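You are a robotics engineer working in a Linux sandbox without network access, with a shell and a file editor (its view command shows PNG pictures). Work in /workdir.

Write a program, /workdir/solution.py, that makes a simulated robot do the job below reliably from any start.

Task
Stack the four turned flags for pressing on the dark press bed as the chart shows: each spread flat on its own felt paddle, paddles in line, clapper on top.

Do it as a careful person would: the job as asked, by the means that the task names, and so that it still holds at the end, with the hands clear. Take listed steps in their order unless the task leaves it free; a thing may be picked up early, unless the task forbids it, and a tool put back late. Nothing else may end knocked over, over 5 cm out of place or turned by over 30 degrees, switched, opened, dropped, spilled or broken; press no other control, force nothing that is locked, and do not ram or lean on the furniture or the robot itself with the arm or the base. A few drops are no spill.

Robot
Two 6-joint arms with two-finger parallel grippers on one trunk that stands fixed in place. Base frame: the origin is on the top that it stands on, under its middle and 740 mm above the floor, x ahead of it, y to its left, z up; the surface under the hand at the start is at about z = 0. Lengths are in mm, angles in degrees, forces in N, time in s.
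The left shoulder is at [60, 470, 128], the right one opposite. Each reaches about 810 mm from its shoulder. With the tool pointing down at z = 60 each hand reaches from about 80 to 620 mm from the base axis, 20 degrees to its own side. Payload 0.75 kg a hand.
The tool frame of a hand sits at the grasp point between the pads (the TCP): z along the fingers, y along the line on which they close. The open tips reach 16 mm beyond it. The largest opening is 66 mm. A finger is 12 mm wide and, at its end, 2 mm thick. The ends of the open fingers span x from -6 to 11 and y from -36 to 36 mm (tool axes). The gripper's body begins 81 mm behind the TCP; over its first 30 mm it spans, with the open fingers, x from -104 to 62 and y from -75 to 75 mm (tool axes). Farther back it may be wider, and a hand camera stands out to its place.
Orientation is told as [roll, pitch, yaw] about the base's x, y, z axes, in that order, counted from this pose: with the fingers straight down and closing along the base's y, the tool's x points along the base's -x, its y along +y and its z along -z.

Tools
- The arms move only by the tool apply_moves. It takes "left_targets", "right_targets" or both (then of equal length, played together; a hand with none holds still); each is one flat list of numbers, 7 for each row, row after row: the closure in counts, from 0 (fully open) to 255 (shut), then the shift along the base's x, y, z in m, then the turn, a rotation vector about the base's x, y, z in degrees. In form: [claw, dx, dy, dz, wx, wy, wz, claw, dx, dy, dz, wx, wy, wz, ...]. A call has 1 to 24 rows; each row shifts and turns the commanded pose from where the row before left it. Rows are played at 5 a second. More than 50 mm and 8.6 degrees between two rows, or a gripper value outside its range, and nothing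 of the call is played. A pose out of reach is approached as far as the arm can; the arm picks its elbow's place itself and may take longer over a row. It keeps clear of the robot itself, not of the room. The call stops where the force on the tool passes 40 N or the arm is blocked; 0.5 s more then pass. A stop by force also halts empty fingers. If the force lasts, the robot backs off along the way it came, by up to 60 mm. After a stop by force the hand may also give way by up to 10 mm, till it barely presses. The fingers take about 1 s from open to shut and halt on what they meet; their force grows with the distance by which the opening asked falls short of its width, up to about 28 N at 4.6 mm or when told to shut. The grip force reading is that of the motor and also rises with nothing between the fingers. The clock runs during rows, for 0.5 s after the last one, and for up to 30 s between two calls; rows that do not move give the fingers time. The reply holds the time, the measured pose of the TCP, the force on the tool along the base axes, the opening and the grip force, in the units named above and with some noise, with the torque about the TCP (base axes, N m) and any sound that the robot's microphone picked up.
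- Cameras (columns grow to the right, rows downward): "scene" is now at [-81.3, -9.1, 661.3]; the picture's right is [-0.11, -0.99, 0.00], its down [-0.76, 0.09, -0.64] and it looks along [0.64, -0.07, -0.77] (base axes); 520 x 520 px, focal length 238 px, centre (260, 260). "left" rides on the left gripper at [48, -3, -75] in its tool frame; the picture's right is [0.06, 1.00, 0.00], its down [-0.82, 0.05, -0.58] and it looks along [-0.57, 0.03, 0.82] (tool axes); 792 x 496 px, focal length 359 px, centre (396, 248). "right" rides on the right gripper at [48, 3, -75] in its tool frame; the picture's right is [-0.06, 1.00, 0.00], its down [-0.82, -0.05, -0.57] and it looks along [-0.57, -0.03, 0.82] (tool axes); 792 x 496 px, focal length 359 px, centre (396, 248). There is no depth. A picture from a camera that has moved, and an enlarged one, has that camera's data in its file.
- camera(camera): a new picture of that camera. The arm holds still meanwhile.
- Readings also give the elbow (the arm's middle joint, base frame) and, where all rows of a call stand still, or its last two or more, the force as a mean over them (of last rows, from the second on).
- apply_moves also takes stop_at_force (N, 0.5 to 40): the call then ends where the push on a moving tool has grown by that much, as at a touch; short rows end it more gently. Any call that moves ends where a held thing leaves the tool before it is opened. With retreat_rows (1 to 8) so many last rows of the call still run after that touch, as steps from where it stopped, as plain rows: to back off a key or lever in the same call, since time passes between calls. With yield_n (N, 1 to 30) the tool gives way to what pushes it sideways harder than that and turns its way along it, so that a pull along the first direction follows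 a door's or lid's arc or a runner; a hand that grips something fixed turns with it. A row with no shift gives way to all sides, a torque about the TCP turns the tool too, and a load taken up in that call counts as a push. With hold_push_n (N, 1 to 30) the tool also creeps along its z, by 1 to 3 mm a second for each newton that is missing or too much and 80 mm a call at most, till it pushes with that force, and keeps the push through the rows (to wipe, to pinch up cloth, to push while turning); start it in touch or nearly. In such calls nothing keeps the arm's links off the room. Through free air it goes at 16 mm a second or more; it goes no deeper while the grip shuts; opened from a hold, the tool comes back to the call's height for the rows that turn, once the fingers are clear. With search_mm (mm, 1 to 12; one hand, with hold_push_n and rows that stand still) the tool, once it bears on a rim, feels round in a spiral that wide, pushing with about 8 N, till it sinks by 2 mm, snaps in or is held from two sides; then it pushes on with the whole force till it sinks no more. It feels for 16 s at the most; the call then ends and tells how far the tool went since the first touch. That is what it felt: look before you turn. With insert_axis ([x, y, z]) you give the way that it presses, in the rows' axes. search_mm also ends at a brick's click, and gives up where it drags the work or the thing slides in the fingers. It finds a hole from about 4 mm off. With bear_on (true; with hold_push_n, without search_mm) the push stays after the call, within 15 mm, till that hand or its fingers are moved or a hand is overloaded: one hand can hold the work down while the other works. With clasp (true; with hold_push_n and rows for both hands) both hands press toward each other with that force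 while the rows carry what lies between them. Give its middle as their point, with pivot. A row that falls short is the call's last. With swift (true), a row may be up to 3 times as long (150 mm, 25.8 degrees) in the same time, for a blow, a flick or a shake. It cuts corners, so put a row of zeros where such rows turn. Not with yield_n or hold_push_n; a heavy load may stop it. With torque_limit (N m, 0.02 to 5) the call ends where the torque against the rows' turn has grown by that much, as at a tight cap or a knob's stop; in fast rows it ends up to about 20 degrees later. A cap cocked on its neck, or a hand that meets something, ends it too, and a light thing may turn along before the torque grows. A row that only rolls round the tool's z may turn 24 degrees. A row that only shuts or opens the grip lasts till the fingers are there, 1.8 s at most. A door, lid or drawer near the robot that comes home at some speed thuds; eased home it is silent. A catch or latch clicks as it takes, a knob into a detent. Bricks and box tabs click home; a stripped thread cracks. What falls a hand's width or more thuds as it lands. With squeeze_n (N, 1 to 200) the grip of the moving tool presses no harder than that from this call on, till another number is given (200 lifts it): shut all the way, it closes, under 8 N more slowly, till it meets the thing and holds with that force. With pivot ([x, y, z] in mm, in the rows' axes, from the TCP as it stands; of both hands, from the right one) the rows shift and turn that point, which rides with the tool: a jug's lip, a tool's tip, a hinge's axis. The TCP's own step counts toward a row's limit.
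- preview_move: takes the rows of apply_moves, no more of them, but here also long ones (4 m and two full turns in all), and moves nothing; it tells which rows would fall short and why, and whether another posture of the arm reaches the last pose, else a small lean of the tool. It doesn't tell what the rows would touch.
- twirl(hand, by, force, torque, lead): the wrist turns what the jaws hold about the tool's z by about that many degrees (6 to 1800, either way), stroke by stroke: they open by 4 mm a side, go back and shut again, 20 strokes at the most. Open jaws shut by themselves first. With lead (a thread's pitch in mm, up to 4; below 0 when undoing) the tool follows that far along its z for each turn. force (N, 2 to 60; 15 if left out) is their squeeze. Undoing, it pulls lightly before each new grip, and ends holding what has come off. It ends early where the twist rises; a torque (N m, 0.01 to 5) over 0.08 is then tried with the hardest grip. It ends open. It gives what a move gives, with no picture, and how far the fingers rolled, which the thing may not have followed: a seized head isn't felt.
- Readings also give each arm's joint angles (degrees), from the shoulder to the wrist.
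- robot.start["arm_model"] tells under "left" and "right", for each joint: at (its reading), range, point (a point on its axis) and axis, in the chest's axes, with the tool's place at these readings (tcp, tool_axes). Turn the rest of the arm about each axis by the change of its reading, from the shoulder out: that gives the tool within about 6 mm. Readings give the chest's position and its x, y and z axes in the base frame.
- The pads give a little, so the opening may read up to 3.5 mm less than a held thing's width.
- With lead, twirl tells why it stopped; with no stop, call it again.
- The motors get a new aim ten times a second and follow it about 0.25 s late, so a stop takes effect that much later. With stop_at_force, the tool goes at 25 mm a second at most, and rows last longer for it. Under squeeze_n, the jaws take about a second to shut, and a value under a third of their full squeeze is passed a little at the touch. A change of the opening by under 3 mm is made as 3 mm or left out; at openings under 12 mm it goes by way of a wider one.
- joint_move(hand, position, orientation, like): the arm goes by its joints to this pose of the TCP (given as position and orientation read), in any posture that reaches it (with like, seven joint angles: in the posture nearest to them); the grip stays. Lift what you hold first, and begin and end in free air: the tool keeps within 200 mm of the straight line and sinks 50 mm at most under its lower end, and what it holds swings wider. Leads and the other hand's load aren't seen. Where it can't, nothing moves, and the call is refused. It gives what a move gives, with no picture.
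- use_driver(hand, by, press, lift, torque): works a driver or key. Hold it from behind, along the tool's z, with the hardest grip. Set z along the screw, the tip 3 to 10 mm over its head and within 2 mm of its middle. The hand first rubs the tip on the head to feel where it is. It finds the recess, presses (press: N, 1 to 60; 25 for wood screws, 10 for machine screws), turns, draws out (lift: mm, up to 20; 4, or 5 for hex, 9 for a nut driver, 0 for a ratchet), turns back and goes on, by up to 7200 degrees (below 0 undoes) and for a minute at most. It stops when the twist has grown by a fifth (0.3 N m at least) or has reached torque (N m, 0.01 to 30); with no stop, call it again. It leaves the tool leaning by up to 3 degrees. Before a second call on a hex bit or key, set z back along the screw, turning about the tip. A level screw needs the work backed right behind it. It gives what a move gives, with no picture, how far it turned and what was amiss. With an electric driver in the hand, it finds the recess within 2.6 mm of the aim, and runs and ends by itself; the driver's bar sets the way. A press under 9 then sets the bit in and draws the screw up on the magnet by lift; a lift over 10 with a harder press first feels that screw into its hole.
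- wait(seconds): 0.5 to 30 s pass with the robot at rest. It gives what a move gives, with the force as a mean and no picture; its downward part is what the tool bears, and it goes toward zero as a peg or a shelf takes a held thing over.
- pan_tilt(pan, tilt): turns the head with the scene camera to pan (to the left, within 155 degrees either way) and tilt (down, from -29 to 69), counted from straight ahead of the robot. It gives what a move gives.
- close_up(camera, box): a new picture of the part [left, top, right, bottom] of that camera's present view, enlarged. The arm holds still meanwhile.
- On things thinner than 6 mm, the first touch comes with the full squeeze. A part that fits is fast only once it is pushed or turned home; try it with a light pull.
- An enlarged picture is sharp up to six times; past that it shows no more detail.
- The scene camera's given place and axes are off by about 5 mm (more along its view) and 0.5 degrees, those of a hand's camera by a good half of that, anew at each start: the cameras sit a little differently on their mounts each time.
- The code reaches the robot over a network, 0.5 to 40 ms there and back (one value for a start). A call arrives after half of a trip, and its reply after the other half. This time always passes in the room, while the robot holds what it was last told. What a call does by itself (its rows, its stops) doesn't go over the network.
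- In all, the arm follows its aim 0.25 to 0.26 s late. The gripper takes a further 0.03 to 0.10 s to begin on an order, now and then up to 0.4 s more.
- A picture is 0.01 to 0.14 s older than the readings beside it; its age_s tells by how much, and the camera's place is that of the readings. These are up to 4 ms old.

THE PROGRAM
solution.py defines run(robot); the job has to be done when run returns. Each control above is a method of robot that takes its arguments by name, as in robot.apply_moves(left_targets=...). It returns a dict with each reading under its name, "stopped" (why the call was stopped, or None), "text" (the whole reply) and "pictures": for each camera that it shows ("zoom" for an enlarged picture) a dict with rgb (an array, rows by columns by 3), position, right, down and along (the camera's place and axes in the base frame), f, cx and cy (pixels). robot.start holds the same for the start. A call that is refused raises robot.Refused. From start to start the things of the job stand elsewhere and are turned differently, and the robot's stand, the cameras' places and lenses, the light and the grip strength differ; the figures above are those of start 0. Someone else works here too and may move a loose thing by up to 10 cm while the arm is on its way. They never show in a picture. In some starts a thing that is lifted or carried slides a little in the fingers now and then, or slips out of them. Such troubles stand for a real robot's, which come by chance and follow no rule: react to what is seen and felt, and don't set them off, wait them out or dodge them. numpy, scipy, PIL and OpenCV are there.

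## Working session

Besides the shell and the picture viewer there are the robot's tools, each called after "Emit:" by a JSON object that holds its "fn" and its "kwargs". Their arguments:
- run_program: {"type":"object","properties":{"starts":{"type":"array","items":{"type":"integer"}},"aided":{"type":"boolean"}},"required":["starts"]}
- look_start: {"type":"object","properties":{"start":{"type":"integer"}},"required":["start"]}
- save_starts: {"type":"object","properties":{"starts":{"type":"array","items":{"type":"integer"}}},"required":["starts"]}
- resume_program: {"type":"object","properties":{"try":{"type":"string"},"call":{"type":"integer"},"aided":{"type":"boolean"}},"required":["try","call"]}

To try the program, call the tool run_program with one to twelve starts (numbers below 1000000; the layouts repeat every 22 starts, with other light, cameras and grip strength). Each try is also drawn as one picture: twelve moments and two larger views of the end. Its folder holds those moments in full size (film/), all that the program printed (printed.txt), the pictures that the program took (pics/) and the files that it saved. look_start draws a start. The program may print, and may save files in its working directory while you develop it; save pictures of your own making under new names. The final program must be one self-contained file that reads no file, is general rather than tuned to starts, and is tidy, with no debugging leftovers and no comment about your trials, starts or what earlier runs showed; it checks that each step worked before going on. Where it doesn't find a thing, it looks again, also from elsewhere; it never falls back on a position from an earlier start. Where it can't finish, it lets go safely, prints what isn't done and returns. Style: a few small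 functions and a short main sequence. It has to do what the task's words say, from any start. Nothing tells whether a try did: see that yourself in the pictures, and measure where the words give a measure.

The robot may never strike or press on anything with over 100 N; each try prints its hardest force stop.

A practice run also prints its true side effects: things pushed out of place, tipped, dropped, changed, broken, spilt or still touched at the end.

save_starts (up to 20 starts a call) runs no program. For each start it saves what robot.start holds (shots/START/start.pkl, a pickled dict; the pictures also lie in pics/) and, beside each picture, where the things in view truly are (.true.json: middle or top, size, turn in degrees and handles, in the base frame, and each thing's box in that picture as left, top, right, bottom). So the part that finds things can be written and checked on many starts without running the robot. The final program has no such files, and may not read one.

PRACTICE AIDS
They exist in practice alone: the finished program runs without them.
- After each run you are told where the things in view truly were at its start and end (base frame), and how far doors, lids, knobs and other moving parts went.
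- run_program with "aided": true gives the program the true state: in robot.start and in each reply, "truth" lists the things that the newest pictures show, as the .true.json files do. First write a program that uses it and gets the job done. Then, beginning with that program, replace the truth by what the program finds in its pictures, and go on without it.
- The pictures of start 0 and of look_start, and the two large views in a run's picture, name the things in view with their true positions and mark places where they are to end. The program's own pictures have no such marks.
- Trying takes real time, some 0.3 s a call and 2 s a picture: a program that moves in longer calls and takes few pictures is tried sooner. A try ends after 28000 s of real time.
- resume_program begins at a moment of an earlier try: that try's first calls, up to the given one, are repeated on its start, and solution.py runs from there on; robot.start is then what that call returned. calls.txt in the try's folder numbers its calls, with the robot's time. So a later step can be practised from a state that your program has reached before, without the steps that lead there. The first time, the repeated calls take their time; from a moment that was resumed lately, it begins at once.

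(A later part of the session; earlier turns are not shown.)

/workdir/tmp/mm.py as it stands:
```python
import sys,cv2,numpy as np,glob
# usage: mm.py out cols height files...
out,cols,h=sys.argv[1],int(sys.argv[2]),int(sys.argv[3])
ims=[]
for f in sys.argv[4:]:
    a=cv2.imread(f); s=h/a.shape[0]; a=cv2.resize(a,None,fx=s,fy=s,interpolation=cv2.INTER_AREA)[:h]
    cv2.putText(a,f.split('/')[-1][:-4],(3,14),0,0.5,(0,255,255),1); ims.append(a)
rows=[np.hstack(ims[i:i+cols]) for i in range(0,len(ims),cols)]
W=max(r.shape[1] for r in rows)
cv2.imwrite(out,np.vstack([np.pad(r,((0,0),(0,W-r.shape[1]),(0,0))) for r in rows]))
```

Emit:
{"fn": "run_program", "kwargs": {"starts": [8,9,17], "aided": true}}

```text
start 8: the program ran to its end; ended at 80 s after 60 calls; force stops 0; side effects: none; picture: runs/007_start8/film.png
truly, at the start (base frame, mm): felt paddle middle [283.0, -28.0, 19.0], turned -91.0 degrees; felt paddle middle [285.0, 102.0, 19.0], turned -91.0 degrees; felt paddle middle [285.0, 256.0, 19.0], turned 100.0 degrees; felt paddle middle [217.0, 442.0, 19.0], turned 166.0 degrees; turned deer flag middle [394.0, -505.0, 1.0], its own corners [[420.0, -543.0, 1.0], [420.0, -467.0, 1.0], [320.0, -505.0, 1.0], [320.0, -505.0, 1.0]], 100% lying open; turned holly flag middle [267.0, -396.0, 1.0], its own corners [[291.0, -435.0, 1.0], [294.0, -360.0, 1.0], [193.0, -393.0, 0.0], [193.0, -393.0, 0.0]], 100% lying open; turned star flag middle [395.0, -394.0, 1.0], its own corners [[422.0, -432.0, 1.0], [420.0, -356.0, 1.0], [322.0, -394.0, 0.0], [322.0, -394.0, 0.0]], 100% lying open; turned forest flag middle [259.0, -521.0, 1.0], its own corners [[272.0, -565.0, 1.0], [295.0, -493.0, 1.0], [189.0, -500.0, 0.0], [189.0, -500.0, 0.0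]], 100% lying open; wooden clapper middle [449.0, 34.0, 40.0], turned -1.0 degrees; dark press bed middle [325.0, -221.0, 24.0], turned -11.0 degrees; blue project board middle [345.0, 66.0, 6.0], turned -91.0 degrees; pressing chart middle [625.0, 50.0, 133.0], turned -90.0 degrees
truly, at the end (base frame, mm): felt paddle middle [283.0, -28.0, 19.0], turned -91.0 degrees; felt paddle middle [285.0, 102.0, 19.0], turned -91.0 degrees; felt paddle middle [285.0, 256.0, 19.0], turned 100.0 degrees; felt paddle middle [217.0, 442.0, 19.0], turned 166.0 degrees; turned deer flag middle [394.0, -505.0, 1.0], its own corners [[420.0, -543.0, 1.0], [420.0, -467.0, 1.0], [320.0, -505.0, 1.0], [320.0, -505.0, 1.0]], 100% lying open; turned holly flag middle [267.0, -396.0, 1.0], its own corners [[291.0, -435.0, 1.0], [294.0, -360.0, 1.0], [193.0, -393.0, 0.0], [193.0, -393.0, 0.0]], 100% lying open; turned star flag middle [395.0, -394.0, 1.0], its own corners [[422.0, -432.0, 1.0], [420.0, -356.0, 1.0], [322.0, -394.0, 0.0], [322.0, -394.0, 0.0]], 100% lying open; turned forest flag middle [259.0, -521.0, 1.0], its own corners [[272.0, -565.0, 1.0], [295.0, -493.0, 1.0], [189.0, -500.0, 0.0], [189.0, -500.0, 0.0]], 100% lying open; wooden clapper middle [449.0, 34.0, 40.0], turned -1.0 degrees; dark press bed middle [325.0, -221.0, 24.0], turned -11.0 degrees; blue project board middle [345.0, 66.0, 6.0], turned -91.0 degrees; pressing chart middle [625.0, 50.0, 133.0], turned -90.0 degrees
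0. ] cmd [ 300. -480.  220.] o [0.4, 0.4, -0.2] F [ 6.7 -1.2  3.4] gap 65.9 0.1  
0 t 7.6 p [ 414.1 -441.8  162.5] cmd [ 420. -440.  160.] o [0.3, 0.1, -0.1] F [-7.7 -1.1 -0.5] gap 65.9 0.1  
90 t 10.8 p [ 401.9 -440.4  154.2] cmd [ 400. -440.  160.] o [2.1, -0.7, 89.8] F [ 8.6  0.  -0.7] gap 65.9 0.0  
170 t 13.7 p [ 328.7 -440.3  158.7] cmd [ 330. -440.  160.] o [0.8, -2.1, 169.6] F [ 8.4 -0.6  0.9] gap 65.9 0.1  
-70 t 21.2 p [ 328.5 -440.4  158.6] cmd [ 330. -440.  160.] o [-0.9, -0.6, -70.0] F [ 3.1 -0.6 -1.5] gap 65.9 0.0  
0 t 23.7 p [ 298.5 -253.2  221.7] cmd [ 300. -250.  220.] o [0.1, -0.7, -0.7] F [-3.8 -5.7 -3.3] gap 65.9 0.0  
0 t 25.1 p [ 249.7 -201.8  145.2] cmd [ 250. -200.  140.] o [0.0, -0.6, -0.1] F [ 0.8 -0.4  4.4] gap 65.9 0.1  
90 t 28.2 p [ 327.5 -221.8  220.5] cmd [ 330. -220.  220.] o [0.7, -0.6, 90.1] F [-6.8 -5.8 -4. ] gap 65.9 0.0  
180 t 31.4 p [ 328.5 -222.2  221.1] cmd [ 330. -220.  220.] o [0.6, -1.4, 179.4] F [-3.6 -2.6 -2.5] gap 65.9 0.0  
-30 t 38.2 p [ 330.3 -221.3  198.3] cmd [ 330. -220.  200.] o [-0.8, -0.6, -30.2] F [ 0.4 -0.5 -1.4] gap 65.9 0.1  
0 t 40.2 p [230.3 -41.5 159.9] cmd [230. -40. 160.] o [-0.3, -0.7, -0.4] F [-3.3 -9.8 -2.4] gap 65.9 0.0  
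0 t 41.3 p [230.2 -40.6 104.9] cmd [230. -40. 100.] o [0.0, -0.8, -0.1] F [1.4 1.2 3.2] gap 65.9 0.0  
90 t 44.5 p [256.8  -1.7 158.5] cmd [260.   0. 160.] o [0.5, -0.1, 89.6] F [ -5.4 -11.9  -3.5] gap 65.9 0.0  
180 t 47.6 p [296.3  -2.  159.8] cmd [300.   0. 160.] o [0.9, -1.3, 179.7] F [ -7.1 -13.3  -5.1] gap 65.9 0.0  
0 t 52.3 p [345.5   4.3 143.4] cmd [440.  20. 180.] o [0.4, 2.5, 60.2] F [10.3 15.7  2.8] gap 65.9 0.0  
90 t 55.4 p [344.5   5.  164.5] cmd [440.  20. 180.] o [1.2, -0.7, 149.5] F [-3.3 -5.  -0.4] gap 65.9 0.2  
0 t 58.3 p [110.7 -45.3  78.1] cmd [160. -40.  70.] o [-28.0, -11.6, 78.3] F [0.1 0.2 2.5] gap 65.9 0.1  
0 t 62.2 p [257.9 381.4 188.5] cmd [260. 380. 180.] o [-1.0, 0.6, 0.0] F [ 7.7 -2.6  4. ] gap 65.9 0.0  
80 t 65.1 p [258.6 381.6 187.4] cmd [260. 380. 180.] o [-0.6, -0.9, 79.8] F [ 1.5  0.3 -0.8] gap 65.9 0.0  
-90 t 70.8 p [256.2 383.1 187.1] cmd [260. 380. 180.] o [-1.7, -0.5, -89.6] F [-5.6  3.2 -4.3] gap 65.9 0.0  
0 t 73.9 p [256.8 204.8 165.7] cmd [260. 200. 160.] o [-0.6, 0.2, -0.3] F [-4.7  7.  -3.4] gap 65.9 0.0  
-90 t 77.1 p [298.5  64.9 164.5] cmd [300.  60. 160.] o [-1.7, 0.0, -89.6] F [-6.3 11.9 -4. ] gap 65.9 0.1  
0 t 80.2 p [229.1   4.  164.1] cmd [230.   0. 160.] o [-0.6, -0.1, -0.1] F [-5.2 14.6 -4.8] gap 65.9 0.1

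start 9: the program ran to its end; ended at 79 s after 60 calls; force stops 0; side effects: none; picture: runs/007_start9/film.png
truly, at the start (base frame, mm): felt paddle middle [288.0, -34.0, 19.0], turned -90.0 degrees; felt paddle middle [287.0, 96.0, 19.0], turned -90.0 degrees; felt paddle middle [286.0, 226.0, 19.0], turned -90.0 degrees; felt paddle middle [277.0, 405.0, 19.0], turned -150.0 degrees; turned deer flag middle [394.0, -505.0, 1.0], its own corners [[420.0, -543.0, 1.0], [420.0, -467.0, 1.0], [320.0, -505.0, 1.0], [320.0, -505.0, 1.0]], 100% lying open; turned holly flag middle [267.0, -396.0, 1.0], its own corners [[291.0, -435.0, 1.0], [294.0, -360.0, 1.0], [193.0, -393.0, 0.0], [193.0, -393.0, 0.0]], 100% lying open; turned star flag middle [395.0, -394.0, 1.0], its own corners [[422.0, -432.0, 1.0], [420.0, -356.0, 1.0], [322.0, -394.0, 0.0], [322.0, -394.0, 0.0]], 100% lying open; turned forest flag middle [259.0, -521.0, 1.0], its own corners [[272.0, -565.0, 1.0], [295.0, -493.0, 1.0], [189.0, -500.0, 0.0], [189.0, -500.0, 0.0]], 100% lying open; wooden clapper middle [452.0, 32.0, 40.0], turned 0.0 degrees; dark press bed middle [321.0, -222.0, 24.0], turned 11.0 degrees
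truly, at the end (base frame, mm): felt paddle middle [288.0, -34.0, 19.0], turned -90.0 degrees; felt paddle middle [287.0, 96.0, 19.0], turned -90.0 degrees; felt paddle middle [286.0, 226.0, 19.0], turned -90.0 degrees; felt paddle middle [277.0, 405.0, 19.0], turned -150.0 degrees; turned deer flag middle [394.0, -505.0, 1.0], its own corners [[420.0, -543.0, 1.0], [420.0, -467.0, 1.0], [320.0, -505.0, 1.0], [320.0, -505.0, 1.0]], 100% lying open; turned holly flag middle [267.0, -396.0, 1.0], its own corners [[291.0, -435.0, 1.0], [294.0, -360.0, 1.0], [193.0, -393.0, 0.0], [193.0, -393.0, 0.0]], 100% lying open; turned star flag middle [395.0, -394.0, 1.0], its own corners [[422.0, -432.0, 1.0], [420.0, -356.0, 1.0], [322.0, -394.0, 0.0], [322.0, -394.0, 0.0]], 100% lying open; turned forest flag middle [259.0, -521.0, 1.0], its own corners [[272.0, -565.0, 1.0], [295.0, -493.0, 1.0], [189.0, -500.0, 0.0], [189.0, -500.0, 0.0]], 100% lying open; wooden clapper middle [452.0, 32.0, 40.0], turned 0.0 degrees; dark press bed middle [321.0, -222.0, 24.0], turned 11.0 degrees; blue project board middle [347.0, 61.0, 6.0], turned -90.0 degrees; pressing chart middle [625.0, 50.0, 133.0], turned -90.0 degrees
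298.2 -482.1  220.7] cmd [ 300. -480.  220.] o [0.1, 0.5, 0.1] F [ 6.7 -1.8  3.4] gap 65.9 0.0  
0 t 5.4 p [ 412.4 -440.7  158.4] cmd [ 420. -440.  160.] o [0.0, 0.2, 0.1] F [-7.7 -1.5 -2.1] gap 65.9 0.0  
90 t 8.6 p [ 400.5 -440.5  152.8] cmd [ 400. -440.  160.] o [1.9, -0.6, 89.7] F [9.6 1.4 0.2] gap 65.9 0.1  
170 t 11.6 p [ 331.9 -439.6  157.3] cmd [ 330. -440.  160.] o [0.6, -2.0, 169.5] F [7.5 0.8 0.7] gap 65.9 0.1  
-70 t 19.1 p [ 326.9 -440.1  157.4] cmd [ 330. -440.  160.] o [-1.0, -0.2, -69.8] F [ 4.9 -1.3  0.3] gap 65.9 0.1  
0 t 21.6 p [ 298.6 -250.2  220.5] cmd [ 300. -250.  220.] o [0.0, -0.4, -0.4] F [-6.  -5.7 -3.9] gap 65.9 0.0  
0 t 23.0 p [ 249.9 -200.2  142.2] cmd [ 250. -200.  140.] o [0.3, -0.7, -0.1] F [1.3 0.1 4.3] gap 65.9 0.0  
90 t 26.2 p [ 326.8 -220.3  219.8] cmd [ 330. -220.  220.] o [0.5, -0.3, 89.8] F [-7.3 -5.3 -4.6] gap 65.9 0.1  
180 t 29.3 p [ 327.6 -222.   220.5] cmd [ 330. -220.  220.] o [0.4, -1.2, 179.5] F [-3.9 -4.  -2.5] gap 65.9 0.2  
-30 t 36.2 p [ 327.1 -221.4  198.3] cmd [ 330. -220.  200.] o [-1.0, -0.5, -29.5] F [-4.9 -4.8 -4.4] gap 65.9 0.0  
0 t 38.2 p [226.4 -41.3 159.6] cmd [230. -40. 160.] o [-0.7, -0.5, -0.5] F [-4.2 -9.6 -3.3] gap 65.9 0.0  
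0 t 39.4 p [226.3 -41.4 105.1] cmd [230. -40. 100.] o [-0.2, -0.6, 0.0] F [0.2 2.  4.2] gap 65.9 0.1  
90 t 42.5 p [257.6  -1.5 157.1] cmd [260.   0. 160.] o [0.4, -0.1, 89.6] F [ -6.3 -13.1  -4.4] gap 65.9 0.0  
180 t 45.7 p [294.7  -2.3 156.6] cmd [300.   0. 160.] o [1.1, -1.3, 179.9] F [-5.1 -8.2 -2.7] gap 65.9 0.0  
0 t 50.6 p [345.4   5.5 145.2] cmd [440.  20. 180.] o [0.1, 2.2, 59.5] F [ 1.5  4.  -1.7] gap 65.9 0.0  
90 t 53.8 p [343.7   5.8 157.9] cmd [440.  20. 180.] o [1.6, -0.7, 149.4] F [-2.2 -4.6 -1.5] gap 65.9 0.1  
0 t 56.6 p [111.8 -42.8  78.5] cmd [160. -40.  70.] o [-27.5, -11.6, 79.1] F [0.3 0.3 2.5] gap 65.9 0.0  
0 t 60.5 p [258.2 380.9 183.4] cmd [260. 380. 180.] o [0.5, 0.4, -0.2] F [ 6.1 -2.2  3.4] gap 65.9 0.0  
80 t 63.5 p [258.2 380.4 182.9] cmd [260. 380. 180.] o [0.2, -1.2, 79.6] F [-3.3  1.  -2.1] gap 65.9 0.1  
-90 t 69.2 p [259.8 380.6 182.1] cmd [260. 380. 180.] o [-0.5, -0.8, -90.1] F [ 0.1 -0.6 -1.9] gap 65.9 0.0  
0 t 72.4 p [260.5 204.7 160.8] cmd [260. 200. 160.] o [0.6, -0.4, -0.3] F [-4.   5.9 -2.2] gap 65.9 0.1  
-90 t 75.5 p [299.9  62.8 158.6] cmd [300.  60. 160.] o [-0.5, -0.4, -89.7] F [-4.8  7.4 -3. ] gap 65.9 0.1  
0 t 78.7 p [230.9   0.6 158.3] cmd [230.   0. 160.] o [0.6, -0.7, -0.1] F [-3.5 10.9 -3. ] gap 65.9 0.1

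start 17: the program ran to its end; ended at 80 s after 60 calls; force stops 0; side effects: none; picture: runs/007_start17/film.png
truly, at the start (base frame, mm): felt paddle middle [255.0, 9.0, 19.0], turned -94.0 degrees; felt paddle middle [264.0, 139.0, 19.0], turned -94.0 degrees; felt paddle middle [272.0, 268.0, 19.0], turned -94.0 degrees; felt paddle middle [282.0, 449.0, 19.0], turned 153.0 degrees; turned deer flag middle [394.0, -505.0, 1.0], its own corners [[420.0, -543.0, 1.0], [420.0, -467.0, 1.0], [320.0, -505.0, 1.0], [320.0, -505.0, 1.0]], 100% lying open; turned holly flag middle [267.0, -396.0, 1.0], its own corners [[291.0, -435.0, 1.0], [294.0, -360.0, 1.0], [194.0, -393.0, 0.0], [194.0, -393.0, 0.0]], 100% lying open; turned star flag middle [395.0, -394.0, 1.0], its own corners [[422.0, -432.0, 1.0], [421.0, -356.0, 1.0], [322.0, -394.0, 0.0], [322.0, -394.0, 0.0]], 100% lying open; turned forest flag middle [259.0, -521.0, 1.0], its own corners [[272.0, -564.0, 1.0], [296.0, -493.0, 1.0], [189.0, -499.0, 0.0], [189.0, -499.0, 0.0]], 100% lying open; wooden clapper middle [424.0, 62.0, 40.0], turned -4.0 degrees; dark press bed middle [334.0, -222.0, 24.0], turned -166.0 degrees
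truly, at the end (base frame, mm): felt paddle middle [255.0, 9.0, 19.0], turned -94.0 degrees; felt paddle middle [264.0, 139.0, 19.0], turned -94.0 degrees; felt paddle middle [272.0, 268.0, 19.0], turned -94.0 degrees; felt paddle middle [282.0, 449.0, 19.0], turned 153.0 degrees; turned deer flag middle [394.0, -505.0, 1.0], its own corners [[420.0, -543.0, 1.0], [420.0, -467.0, 1.0], [320.0, -505.0, 1.0], [320.0, -505.0, 1.0]], 100% lying open; turned holly flag middle [267.0, -396.0, 1.0], its own corners [[291.0, -435.0, 1.0], [294.0, -360.0, 1.0], [194.0, -393.0, 0.0], [194.0, -393.0, 0.0]], 100% lying open; turned star flag middle [395.0, -394.0, 1.0], its own corners [[422.0, -432.0, 1.0], [421.0, -356.0, 1.0], [322.0, -394.0, 0.0], [322.0, -394.0, 0.0]], 100% lying open; turned forest flag middle [259.0, -521.0, 1.0], its own corners [[272.0, -564.0, 1.0], [296.0, -493.0, 1.0], [189.0, -499.0, 0.0], [189.0, -499.0, 0.0]], 100% lying open; wooden clapper middle [424.0, 62.0, 40.0], turned -4.0 degrees; dark press bed middle [334.0, -222.0, 24.0], turned -166.0 degrees; blue project board middle [321.0, 100.0, 6.0], turned -94.0 degrees; pressing chart middle [621.0, 48.0, 133.0], turned -91.0 degrees
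0.   219.3] cmd [ 300. -480.  220.] o [0.3, 0.9, -0.1] F [ 7.  -1.4  3.1] gap 66.1 0.0  
0 t 6.0 p [ 414.4 -443.6  159.6] cmd [ 420. -440.  160.] o [0.2, 0.6, -0.1] F [-8.2 -1.  -1.4] gap 66.1 0.0  
90 t 9.2 p [ 399.3 -441.5  153. ] cmd [ 400. -440.  160.] o [2.4, -0.7, 89.6] F [8.5 0.1 0.9] gap 66.1 0.1  
170 t 12.1 p [ 328.8 -441.8  157.3] cmd [ 330. -440.  160.] o [1.1, -1.9, 169.7] F [8.2 0.9 2. ] gap 66.1 0.2  
-70 t 19.7 p [ 327.9 -441.4  157.9] cmd [ 330. -440.  160.] o [-0.6, -0.3, -70.0] F [ 7.5 -0.2  0.5] gap 66.1 0.2  
0 t 22.2 p [ 296.6 -254.7  219.3] cmd [ 300. -250.  220.] o [0.3, -0.1, -0.2] F [-5.1 -4.8 -4.1] gap 66.1 0.1  
0 t 23.6 p [ 247.2 -203.5  146.8] cmd [ 250. -200.  140.] o [0.4, -0.6, -0.2] F [1.5 0.3 4. ] gap 66.1 0.0  
90 t 26.8 p [ 325.9 -222.   220.4] cmd [ 330. -220.  220.] o [0.8, -0.2, 89.8] F [-5.3 -4.8 -4.4] gap 66.1 0.0  
180 t 30.0 p [ 327.9 -222.9  220.6] cmd [ 330. -220.  220.] o [0.9, -1.1, 179.3] F [-5.4 -4.5 -2.3] gap 66.1 0.1  
-30 t 36.9 p [ 329.2 -221.4  197. ] cmd [ 330. -220.  200.] o [-0.7, -0.3, -29.9] F [ 0.7  0.1 -0.8] gap 66.1 0.1  
0 t 38.9 p [228.9 -42.6 159.6] cmd [230. -40. 160.] o [-0.3, -0.4, -0.3] F [ -4.  -10.   -3.7] gap 66.1 0.0  
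0 t 40.1 p [229.1 -42.1 103.8] cmd [230. -40. 100.] o [0.1, -0.5, -0.2] F [0.5 2.8 2.9] gap 66.1 0.1  
90 t 43.3 p [256.9  -3.4 158. ] cmd [260.   0. 160.] o [0.9, 0.4, 89.7] F [ -4.7 -12.4  -4. ] gap 66.1 0.1  
180 t 46.5 p [295.2  -2.3 157.7] cmd [300.   0. 160.] o [1.1, -1.0, 179.8] F [ -7.5 -13.2  -4.7] gap 66.1 0.0  
0 t 51.2 p [344.8   4.  142.5] cmd [440.  20. 180.] o [0.4, 2.3, 60.1] F [ 4.7  6.3 -0.8] gap 66.1 0.0  
90 t 54.6 p [344.1   4.  163.8] cmd [440.  20. 180.] o [1.6, -0.6, 149.9] F [-1.  -0.9  1.4] gap 66.1 0.1  
0 t 57.5 p [110.6 -45.6  76.6] cmd [160. -40.  70.] o [-27.6, -11.5, 78.6] F [ 0.7 -0.3  2.1] gap 66.1 0.2  
0 t 61.5 p [259.1 380.4 181.5] cmd [260. 380. 180.] o [0.4, 0.3, 0.0] F [ 7.2 -2.5  3.5] gap 66.1 0.1  
80 t 64.5 p [257.2 380.3 181.8] cmd [260. 380. 180.] o [0.6, -1.1, 79.6] F [-3.5  1.4 -3.6] gap 66.1 0.1  
-90 t 70.2 p [258.  380.5 181.5] cmd [260. 380. 180.] o [-0.8, -0.6, -90.1] F [-0.7 -0.4 -2.1] gap 66.1 0.1  
0 t 73.4 p [257.3 203.6 160.1] cmd [260. 200. 160.] o [0.7, -0.3, -0.3] F [-4.2  6.9 -2.1] gap 66.1 0.0  
-90 t 76.6 p [298.5  62.1 158.3] cmd [300.  60. 160.] o [-0.3, -0.4, -89.9] F [-5.8 11.  -4.1] gap 66.1 0.1  
0 t 79.8 p [228.4   1.7 158.3] cmd [230.   0. 160.] o [0.8, -0.5, -0.2] F [-2.4  8.7 -2.4] gap 66.1 0.0
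```

```bash
cd /workdir; ls -d runs/*; d=$(ls -d runs/* | tail -1); ls -la $d;  cut -c1-130 $d/printed.txt | head -36
```

```text
runs/002_start1
runs/003_start0
runs/004_start9
runs/005_start9
runs/006_start9
runs/007_start17
runs/007_start8
runs/007_start9
total 36564
drwxr-xr-x  4 agent agent     4096 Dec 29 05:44 .
drwxr-xr-x 10 agent agent     4096 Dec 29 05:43 ..
-rw-r--r--  1 agent agent     1160 Jan  1  1970 calls.txt
drwxr-xr-x  2 agent agent     4096 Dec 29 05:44 film
-rw-r--r--  1 agent agent  1199917 Jan  1  1970 film.png
-rw-r--r--  1 agent agent 36207979 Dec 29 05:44 log.pkl
drwxr-xr-x  2 agent agent     4096 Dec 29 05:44 pics
-rw-r--r--  1 agent agent     2512 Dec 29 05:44 printed.txt
-rw-r--r--  1 agent agent     4163 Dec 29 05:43 solution.py
0 t 3.9 p [ 298.2 -482.1  220.7] cmd [ 300. -480.  220.] o [0.1, 0.5, 0.1] F [ 6.7 -1.8  3.4] gap 65.9 0.0  
0 t 5.4 p [ 412.4 -440.7  158.4] cmd [ 420. -440.  160.] o [0.0, 0.2, 0.1] F [-7.7 -1.5 -2.1] gap 65.9 0.0  
90 t 8.6 p [ 400.5 -440.5  152.8] cmd [ 400. -440.  160.] o [1.9, -0.6, 89.7] F [9.6 1.4 0.2] gap 65.9 0.1  
170 t 11.6 p [ 331.9 -439.6  157.3] cmd [ 330. -440.  160.] o [0.6, -2.0, 169.5] F [7.5 0.8 0.7] gap 65.9 0.1  
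-70 t 19.1 p [ 326.9 -440.1  157.4] cmd [ 330. -440.  160.] o [-1.0, -0.2, -69.8] F [ 4.9 -1.3  0.3] gap 65.9 0.1  
0 t 21.6 p [ 298.6 -250.2  220.5] cmd [ 300. -250.  220.] o [0.0, -0.4, -0.4] F [-6.  -5.7 -3.9] gap 65.9 0.0  
0 t 23.0 p [ 249.9 -200.2  142.2] cmd [ 250. -200.  140.] o [0.3, -0.7, -0.1] F [1.3 0.1 4.3] gap 65.9 0.0  
90 t 26.2 p [ 326.8 -220.3  219.8] cmd [ 330. -220.  220.] o [0.5, -0.3, 89.8] F [-7.3 -5.3 -4.6] gap 65.9 0.1  
180 t 29.3 p [ 327.6 -222.   220.5] cmd [ 330. -220.  220.] o [0.4, -1.2, 179.5] F [-3.9 -4.  -2.5] gap 65.9 0.2  
-30 t 36.2 p [ 327.1 -221.4  198.3] cmd [ 330. -220.  200.] o [-1.0, -0.5, -29.5] F [-4.9 -4.8 -4.4] gap 65.9 0.0  
0 t 38.2 p [226.4 -41.3 159.6] cmd [230. -40. 160.] o [-0.7, -0.5, -0.5] F [-4.2 -9.6 -3.3] gap 65.9 0.0  
0 t 39.4 p [226.3 -41.4 105.1] cmd [230. -40. 100.] o [-0.2, -0.6, 0.0] F [0.2 2.  4.2] gap 65.9 0.1  
90 t 42.5 p [257.6  -1.5 157.1] cmd [260.   0. 160.] o [0.4, -0.1, 89.6] F [ -6.3 -13.1  -4.4] gap 65.9 0.0  
180 t 45.7 p [294.7  -2.3 156.6] cmd [300.   0. 160.] o [1.1, -1.3, 179.9] F [-5.1 -8.2 -2.7] gap 65.9 0.0  
0 t 50.6 p [345.4   5.5 145.2] cmd [440.  20. 180.] o [0.1, 2.2, 59.5] F [ 1.5  4.  -1.7] gap 65.9 0.0  
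90 t 53.8 p [343.7   5.8 157.9] cmd [440.  20. 180.] o [1.6, -0.7, 149.4] F [-2.2 -4.6 -1.5] gap 65.9 0.1  
0 t 56.6 p [111.8 -42.8  78.5] cmd [160. -40.  70.] o [-27.5, -11.6, 79.1] F [0.3 0.3 2.5] gap 65.9 0.0  
0 t 60.5 p [258.2 380.9 183.4] cmd [260. 380. 180.] o [0.5, 0.4, -0.2] F [ 6.1 -2.2  3.4] gap 65.9 0.0  
80 t 63.5 p [258.2 380.4 182.9] cmd [260. 380. 180.] o [0.2, -1.2, 79.6] F [-3.3  1.  -2.1] gap 65.9 0.1  
-90 t 69.2 p [259.8 380.6 182.1] cmd [260. 380. 180.] o [-0.5, -0.8, -90.1] F [ 0.1 -0.6 -1.9] gap 65.9 0.0  
0 t 72.4 p [260.5 204.7 160.8] cmd [260. 200. 160.] o [0.6, -0.4, -0.3] F [-4.   5.9 -2.2] gap 65.9 0.1  
-90 t 75.5 p [299.9  62.8 158.6] cmd [300.  60. 160.] o [-0.5, -0.4, -89.7] F [-4.8  7.4 -3. ] gap 65.9 0.1  
0 t 78.7 p [230.9   0.6 158.3] cmd [230.   0. 160.] o [0.6, -0.7, -0.1] F [-3.5 10.9 -3. ] gap 65.9 0.1  
```

```bash
cd /workdir; cat > dev/kin.py <<'E'
import numpy as np
from scipy.spatial.transform import Rotation as Rot
R0=np.diag([-1.,1,-1])
def rpy(r,p,y): return Rot.from_euler('xyz',[r,p,y],degrees=True).as_matrix()@R0
J=[0,1,3,4,5,6]
class Kin:
    def __init__(s,start,side):
        m=start['arm_model'][side]; s.at=np.array(m['at'])[J]; s.pt=np.array(m['point'])[J]+start['chest position']; s.ax=np.array(m['axis'])[J]
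        s.ax/=np.linalg.norm(s.ax,axis=1)[:,None]
        s.tcp=np.array(m['tcp'])+start['chest position']; s.R=Rot.from_matrix(np.array(m['tool_axes']).T).as_matrix(); s.range=np.array(m['range'])[J]
    def fk(s,q,jac=False):
        R=np.eye(3); t=np.zeros(3); A=[];P=[]
        for a,p,d in zip(s.ax,s.pt,np.radians(q-s.at)):
            A.append(R@a); P.append(R@p+t)
            r=Rot.from_rotvec(a*d).as_matrix(); t=t+R@(p-r@p); R=R@r
        p=R@s.tcp+t
        if jac: 
            A=np.array(A); return p,R@s.R,np.vstack([np.cross(A,p-np.array(P)).T,A.T])
        return p,R@s.R
    def ik(s,p,R,q):
        q=np.array(q,float)
        for i in range(20):
            p0,R1,Jm=s.fk(q,True); e=np.r_[p-p0,Rot.from_matrix(R@R1.T).as_rotvec()]
            dq=np.degrees(np.linalg.solve(Jm,e)); q+=np.clip(dq,-20,20)
            if abs(dq).max()<1e-3: break
        return q
E
cat > tmp/k1.py <<'E'
import sys,pickle; sys.path.insert(0,'dev')
from kin import *
np.set_printoptions(precision=2,suppress=True,linewidth=200)
log=pickle.load(open('runs/007_start9/log.pkl','rb')); st=log[0][2]
K=Kin(st,'right'); print(K.pt,K.ax,K.at)
cp=np.array(st['right_position']); cR=rpy(*st['right_orientation']); q0=np.array(st['right_joint angles'])[J]
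for n,k,r in log[1:]:
    if n=='apply_moves' and 'right_targets' in k:
        for row in np.array(k['right_targets']).reshape(-1,7):
            cp=cp+row[1:4]*1000; cR=Rot.from_rotvec(row[4:],degrees=True).as_matrix()@cR
        q=np.array(r['right_joint angles'])[J]; p,R=K.fk(q)
        qc=K.ik(cp,cR,q)
        print('fkerr',p-r['right_position'],'dq',q-q0,'err',q-qc); q0=q
        if 'short' in r['text'] or r['stopped']: print(r['stopped'],r['text'].split('\n')[-2:]); break
E
python3 tmp/k1.py; d=runs/007_start17/pics; ls $d | grep png | tr '\n' ' '; python3 tmp/mm.py tmp/a.png 3 520 $d/003_zoom.png $d/006_zoom.png $d/007_zoom.png $d/008_zoom.png $d/009_zoom.png $d/004_zoom.png
```

```text
[[  60.  -470.2   80.1]
 [  60.  -470.2  128.1]
 [  61.9 -469.9  434. ]
 [ 246.  -437.2  504.9]
 [ 338.1 -420.8  540.3]
 [ 337.3 -421.2  435.6]] [[ 0.    0.    1.  ]
 [-0.17  0.98  0.  ]
 [-0.17  0.98  0.  ]
 [ 0.92  0.16  0.35]
 [-0.17  0.98 -0.  ]
 [-0.01 -0.   -1.  ]] [ 10.07 -10.87  80.11  -0.15 111.23   9.96]
fkerr [-0.14 -0.   -0.18] dq [-21.3  -8.5  16.7   0.1  -7.8 -21.5] err [ 0.51  0.6   0.16  0.01 -0.    0.26]
fkerr [-0.12 -0.59  0.34] dq [  8.2  -3.1  17.1   0.  -14.3   8.3] err [-0.67 -0.04 -0.16  0.    0.66 -0.83]
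fkerr [-0.13 -0.56  0.46] dq [  7.7  23.  -11.1   0.  -12.2   7.7] err [-0.1  -1.28  1.79 -0.   -0.35 -0.25]
fkerr [ 0.15 -0.46  0.5 ] dq [ -0.2  -0.9   2.2   0.7   0.2 -90. ] err [-0.6   1.49 -0.42  0.75  0.63 -0.56]
fkerr [-0.02 -0.04  0.31] dq [  1.9 -12.6  12.8  -0.7   0.1 -77.7] err [ 0.02  1.84 -1.25  0.02  1.46  0.46]
fkerr [-0.16 -0.23 -0.21] dq [ -0.5  -1.2   1.3   0.6  -0.6 118.6] err [-0.5   0.6   0.08  0.63  0.78 -0.97]
fkerr [ 0.09 -0.12  0.24] dq [  0.8  -0.4   0.2  -1.   -0.3 121.2] err [ 0.34  0.2   0.28 -0.44  0.51  0.3 ]
fkerr [ 0.15 -0.38  0.29] dq [ 36.1   7.8 -20.1   0.1  11.  -33.4] err [ 0.28 -0.47  0.36 -0.33 -0.22  0.72]
fkerr [-0.19 -0.43  0.09] dq [ 12.3   3.3  11.6  -0.1 -15.2  12.1] err [ 0.23 -0.65  0.29 -0.44 -0.27  0.48]
fkerr [ 0.29 -0.19  0.38] dq [ -12.3    4.8  -20.8    0.9   16.8 -102.3] err [-0.04 -0.36  0.41  0.54  0.12  0.2 ]
fkerr [ 0.33 -0.23 -0.35] dq [ -0.3   0.5  -0.6   0.    1.  -90. ] err [-0.33  0.18 -0.24  0.53  1.2   0.21]
fkerr [ 0.15 -0.42  0.1 ] dq [  0.    0.    3.6   0.1  -4.3 104.2] err [-0.34 -0.07 -0.16  0.63  0.59 -0.59]
fkerr [-0.07 -0.15  0.41] dq [  0.9   0.    0.5  -1.4  -0.1 105.7] err [ 0.6  -0.07  0.34 -0.84  0.52  0.14]
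fkerr [-0.13 -0.39  0.12] dq [ 25.7  19.1 -19.1   0.1  -0.3  -3.3] err [ 0.68 -0.26  0.45 -0.74  0.29  1.22]
fkerr [-0.11 -0.29  0.04] dq [  0.    1.6   8.1   0.  -10.2  -0.4] err [ 0.68 -0.84  0.33 -0.74  0.5   0.83]
fkerr [-0.22 -0.19  0.11] dq [ -2.1   9.3 -25.3   1.1  16.1 -91.9] err [ 0.03 -0.64  1.63  0.42 -0.93  0.38]
fkerr [ 0.26 -0.06 -0.11] dq [ -3.9   5.8  -9.9   0.2   5.6 -94.1] err [0.13 0.3  0.16 0.64 1.16 0.28]
fkerr [ 0.45 -0.21  0.18] dq [ -4.2  16.2 -33.1   0.   15.3  25.9] err [  6.6    0.     0.     6.15   0.   -45.5 ]
None ['chest axes: [[1.0, 0.0, 0.0], [0.0, 1.0, 0.0], [0.0, 0.0, 1.0]]', 'head pan, tilt: [-1.7, 58.5]']
000_left.png 000_right.png 000_scene.png 003_zoom.png 004_zoom.png 005_zoom.png 006_zoom.png 007_zoom.png 008_zoom.png 009_zoom.png 011_right.png 014_right.png 016_right.png 019_right.png 023_right.png 025_right.png 027_right.png 030_right.png 032_right.png 036_right.png 039_right.png 041_right.png 043_right.png 046_right.png 049_right.png 052_right.png 054_right.png 058_left.png 060_left.png 064_left.png 067_left.png 069_left.png 072_left.png 
```

View /workdir/tmp/a.png

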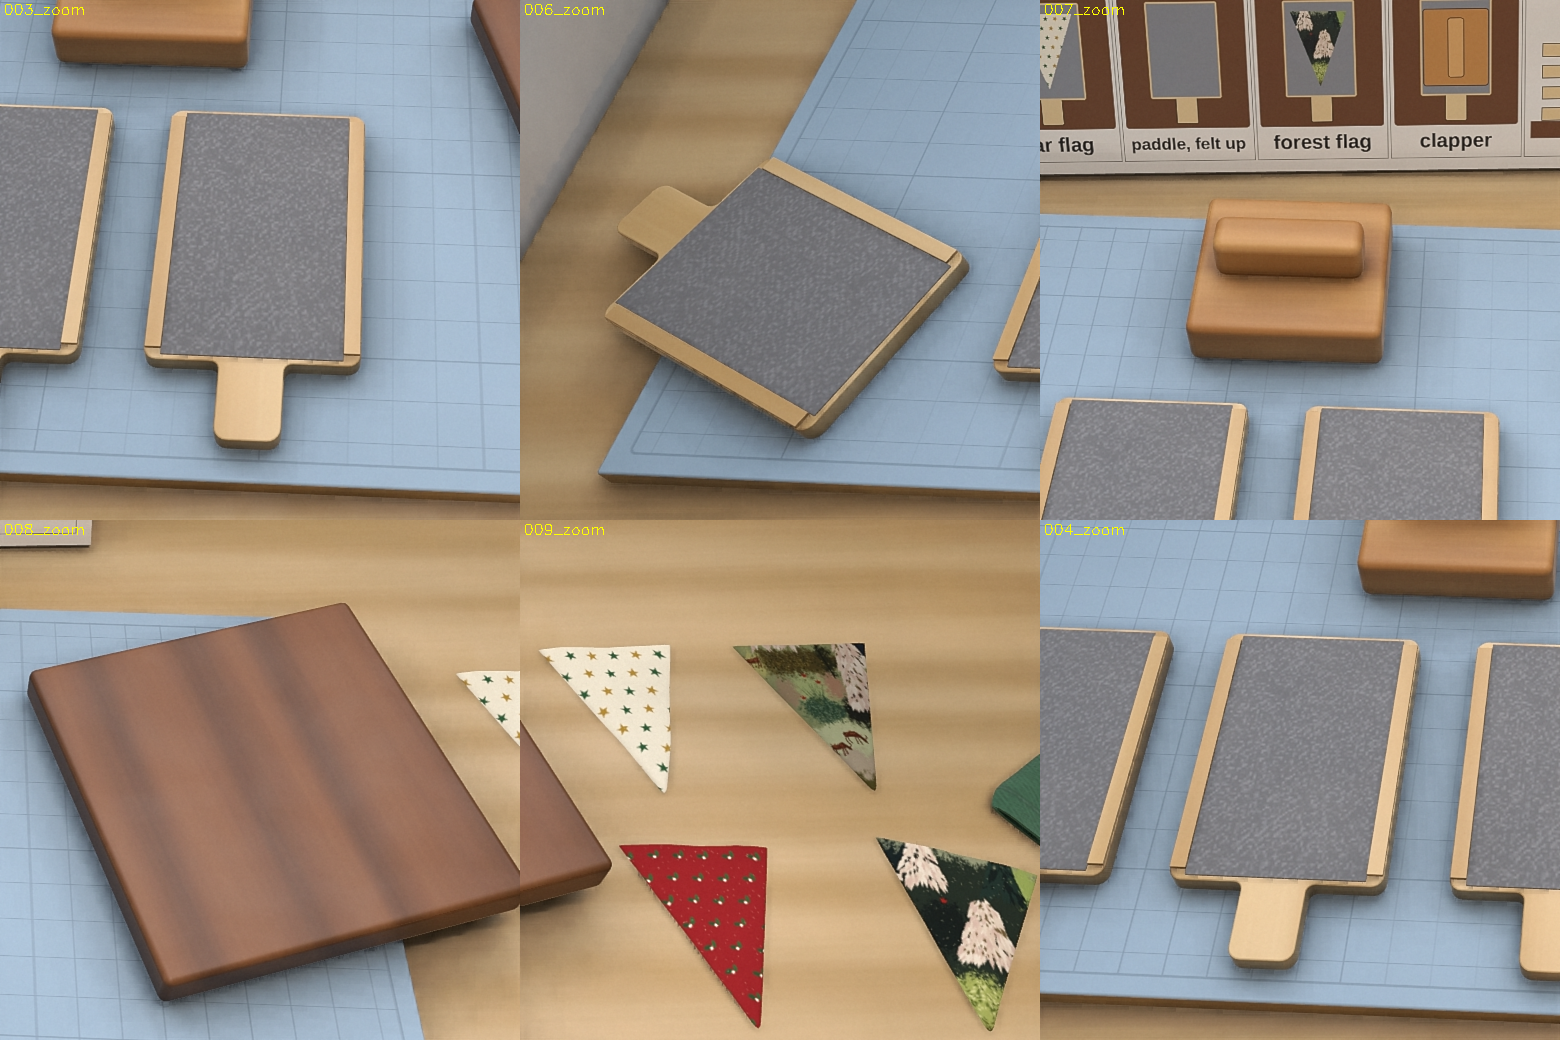

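```bash
cd /workdir; cat > dev/util.py <<'E'
import pickle,numpy as np,cv2
np.set_printoptions(precision=2,suppress=True,linewidth=200)
def load(d): return pickle.load(open(f'/workdir/runs/{d}/log.pkl','rb'))
def proj(c,P):
    d=np.asarray(P,float)-c['position']; z=d@c['along']
    return np.stack([c['cx']+c['f']*(d@c['right'])/z,c['cy']+c['f']*(d@c['down'])/z],-1)
def rect(c,centre,yaw,z,half=110,s=3,grid=True):
    g=(np.arange(2*half*s)+.5)/s-half
    U,V=np.meshgrid(-g,-g,indexing='ij'); a=np.radians(yaw)
    P=np.stack([centre[0]+U*np.cos(a)-V*np.sin(a),centre[1]+U*np.sin(a)+V*np.cos(a),0*U+z],-1)
    m=proj(c,P).astype(np.float32)-0.5
    im=cv2.remap(c['rgb'],m[...,0],m[...,1],cv2.INTER_CUBIC)
    if grid:
        for k in range(-half//10*10,half,10):
            i=(k+half)*s; L=14 if k%50==0 else 6
            cv2.line(im,(i,0),(i,L),(255,0,0),1); cv2.line(im,(0,i),(L,i),(255,0,0),1)
    return im
def save(n,im): cv2.imwrite('/workdir/tmp/'+n,np.ascontiguousarray(im[...,::-1]))
E
cat > tmp/g1.py <<'E'
import sys; sys.path.insert(0,'dev')
from util import *
log=load('007_start17'); Z=[r['pictures']['zoom'] for n,k,r in log if n=='close_up']
a=rect(Z[0],(255,9),-4,22.5,half=100,s=4); b=rect(Z[4],(424,62),-4,40,half=100,s=4)
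save('a.png',np.hstack([a,b]))
def prof(im,ax,idx,w=10):
    p=im[:,idx-w:idx+w].mean(1) if ax==0 else im[idx-w:idx+w].mean(0)
    p=cv2.GaussianBlur(p,(1,5),1); g=np.linalg.norm(np.gradient(p,axis=0),axis=1)
    return [(round(100-(i+.5)/4,1),int(g[i])) for i in range(20,len(g)-1) if g[i]>3 and g[i]>=g[i-1] and g[i]>g[i+1]]
print('along mid',prof(a,0,400)); print('along side',prof(a,0,290)); print('across',prof(a,1,320)); print('across handle',prof(a,1,660))
print('cl along',prof(b,0,400)); print('cl across',prof(b,1,480))
E
python3 tmp/g1.py
```

```text
along mid [(90.4, 5), (89.4, 4), (82.4, 24), (81.1, 35), (76.9, 4), (75.6, 3), (72.4, 3), (48.9, 3), (46.6, 5), (45.4, 3), (42.1, 3), (35.1, 3), (33.1, 3), (30.9, 3), (29.6, 3), (18.4, 4), (17.1, 3), (12.9, 3), (9.6, 3), (8.4, 3), (3.9, 3), (0.6, 3), (-12.9, 3), (-26.4, 4), (-28.6, 4), (-29.6, 3), (-33.1, 3), (-34.4, 3), (-37.6, 3), (-43.1, 3), (-50.4, 21), (-51.4, 38), (-52.4, 5), (-53.4, 6), (-89.6, 50), (-91.6, 3), (-93.6, 12), (-96.1, 5), (-97.1, 4), (-98.1, 5), (-99.1, 13)]
along side [(82.1, 20), (80.9, 35), (79.9, 4), (77.9, 3), (47.6, 5), (46.4, 6), (40.6, 3), (25.9, 3), (19.6, 3), (18.1, 4), (7.1, 4), (-1.9, 3), (-9.9, 3), (-18.6, 3), (-19.9, 3), (-24.4, 3), (-44.4, 3), (-45.6, 4), (-46.9, 3), (-47.9, 4), (-50.6, 21), (-51.4, 48), (-53.4, 36), (-56.1, 4), (-57.9, 13), (-59.9, 3), (-61.1, 4), (-62.4, 4), (-63.4, 3), (-64.9, 3), (-66.6, 3), (-68.6, 6), (-69.4, 8), (-88.4, 6), (-89.1, 7), (-98.1, 12), (-99.1, 12)]
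across [(92.1, 39), (91.1, 4), (84.9, 33), (83.6, 27), (81.9, 8), (78.1, 3), (75.9, 4), (72.4, 3), (56.9, 5), (53.1, 29), (45.9, 42), (44.9, 13), (30.1, 3), (28.1, 3), (21.4, 4), (3.4, 4), (0.1, 3), (-7.9, 3), (-23.6, 3), (-24.9, 3), (-28.1, 4), (-39.4, 37), (-46.9, 27), (-61.6, 3), (-62.6, 4), (-81.4, 4), (-82.4, 5)]
across handle [(76.4, 3), (75.4, 4), (56.4, 3), (55.6, 3), (20.4, 4), (17.4, 41), (-12.6, 45), (-16.4, 3), (-43.1, 3), (-62.1, 3), (-62.9, 3), (-81.9, 5), (-82.9, 5)]
cl along [(94.4, 6), (93.1, 45), (91.4, 35), (89.9, 35), (87.9, 36), (86.1, 41), (84.4, 44), (83.1, 8), (76.6, 10), (75.4, 14), (67.6, 11), (66.6, 59), (64.4, 21), (62.1, 8), (60.4, 5), (43.6, 3), (42.1, 4), (29.9, 13), (28.9, 5), (9.9, 5), (8.9, 5), (4.9, 4), (3.9, 4), (-10.4, 5), (-11.6, 11), (-13.4, 3), (-15.4, 4), (-17.1, 3), (-46.9, 7), (-50.6, 6), (-51.9, 4), (-65.1, 3), (-67.4, 4), (-68.6, 6), (-70.1, 5), (-71.6, 4), (-73.1, 3), (-76.9, 3), (-78.6, 3), (-86.6, 4), (-87.6, 5)]
cl across [(86.9, 8), (86.1, 7), (67.6, 7), (66.6, 5), (56.1, 13), (54.1, 8), (-46.1, 5), (-47.4, 11), (-48.9, 5), (-49.6, 9), (-51.4, 3), (-54.6, 3), (-67.6, 8), (-68.4, 8)]
```

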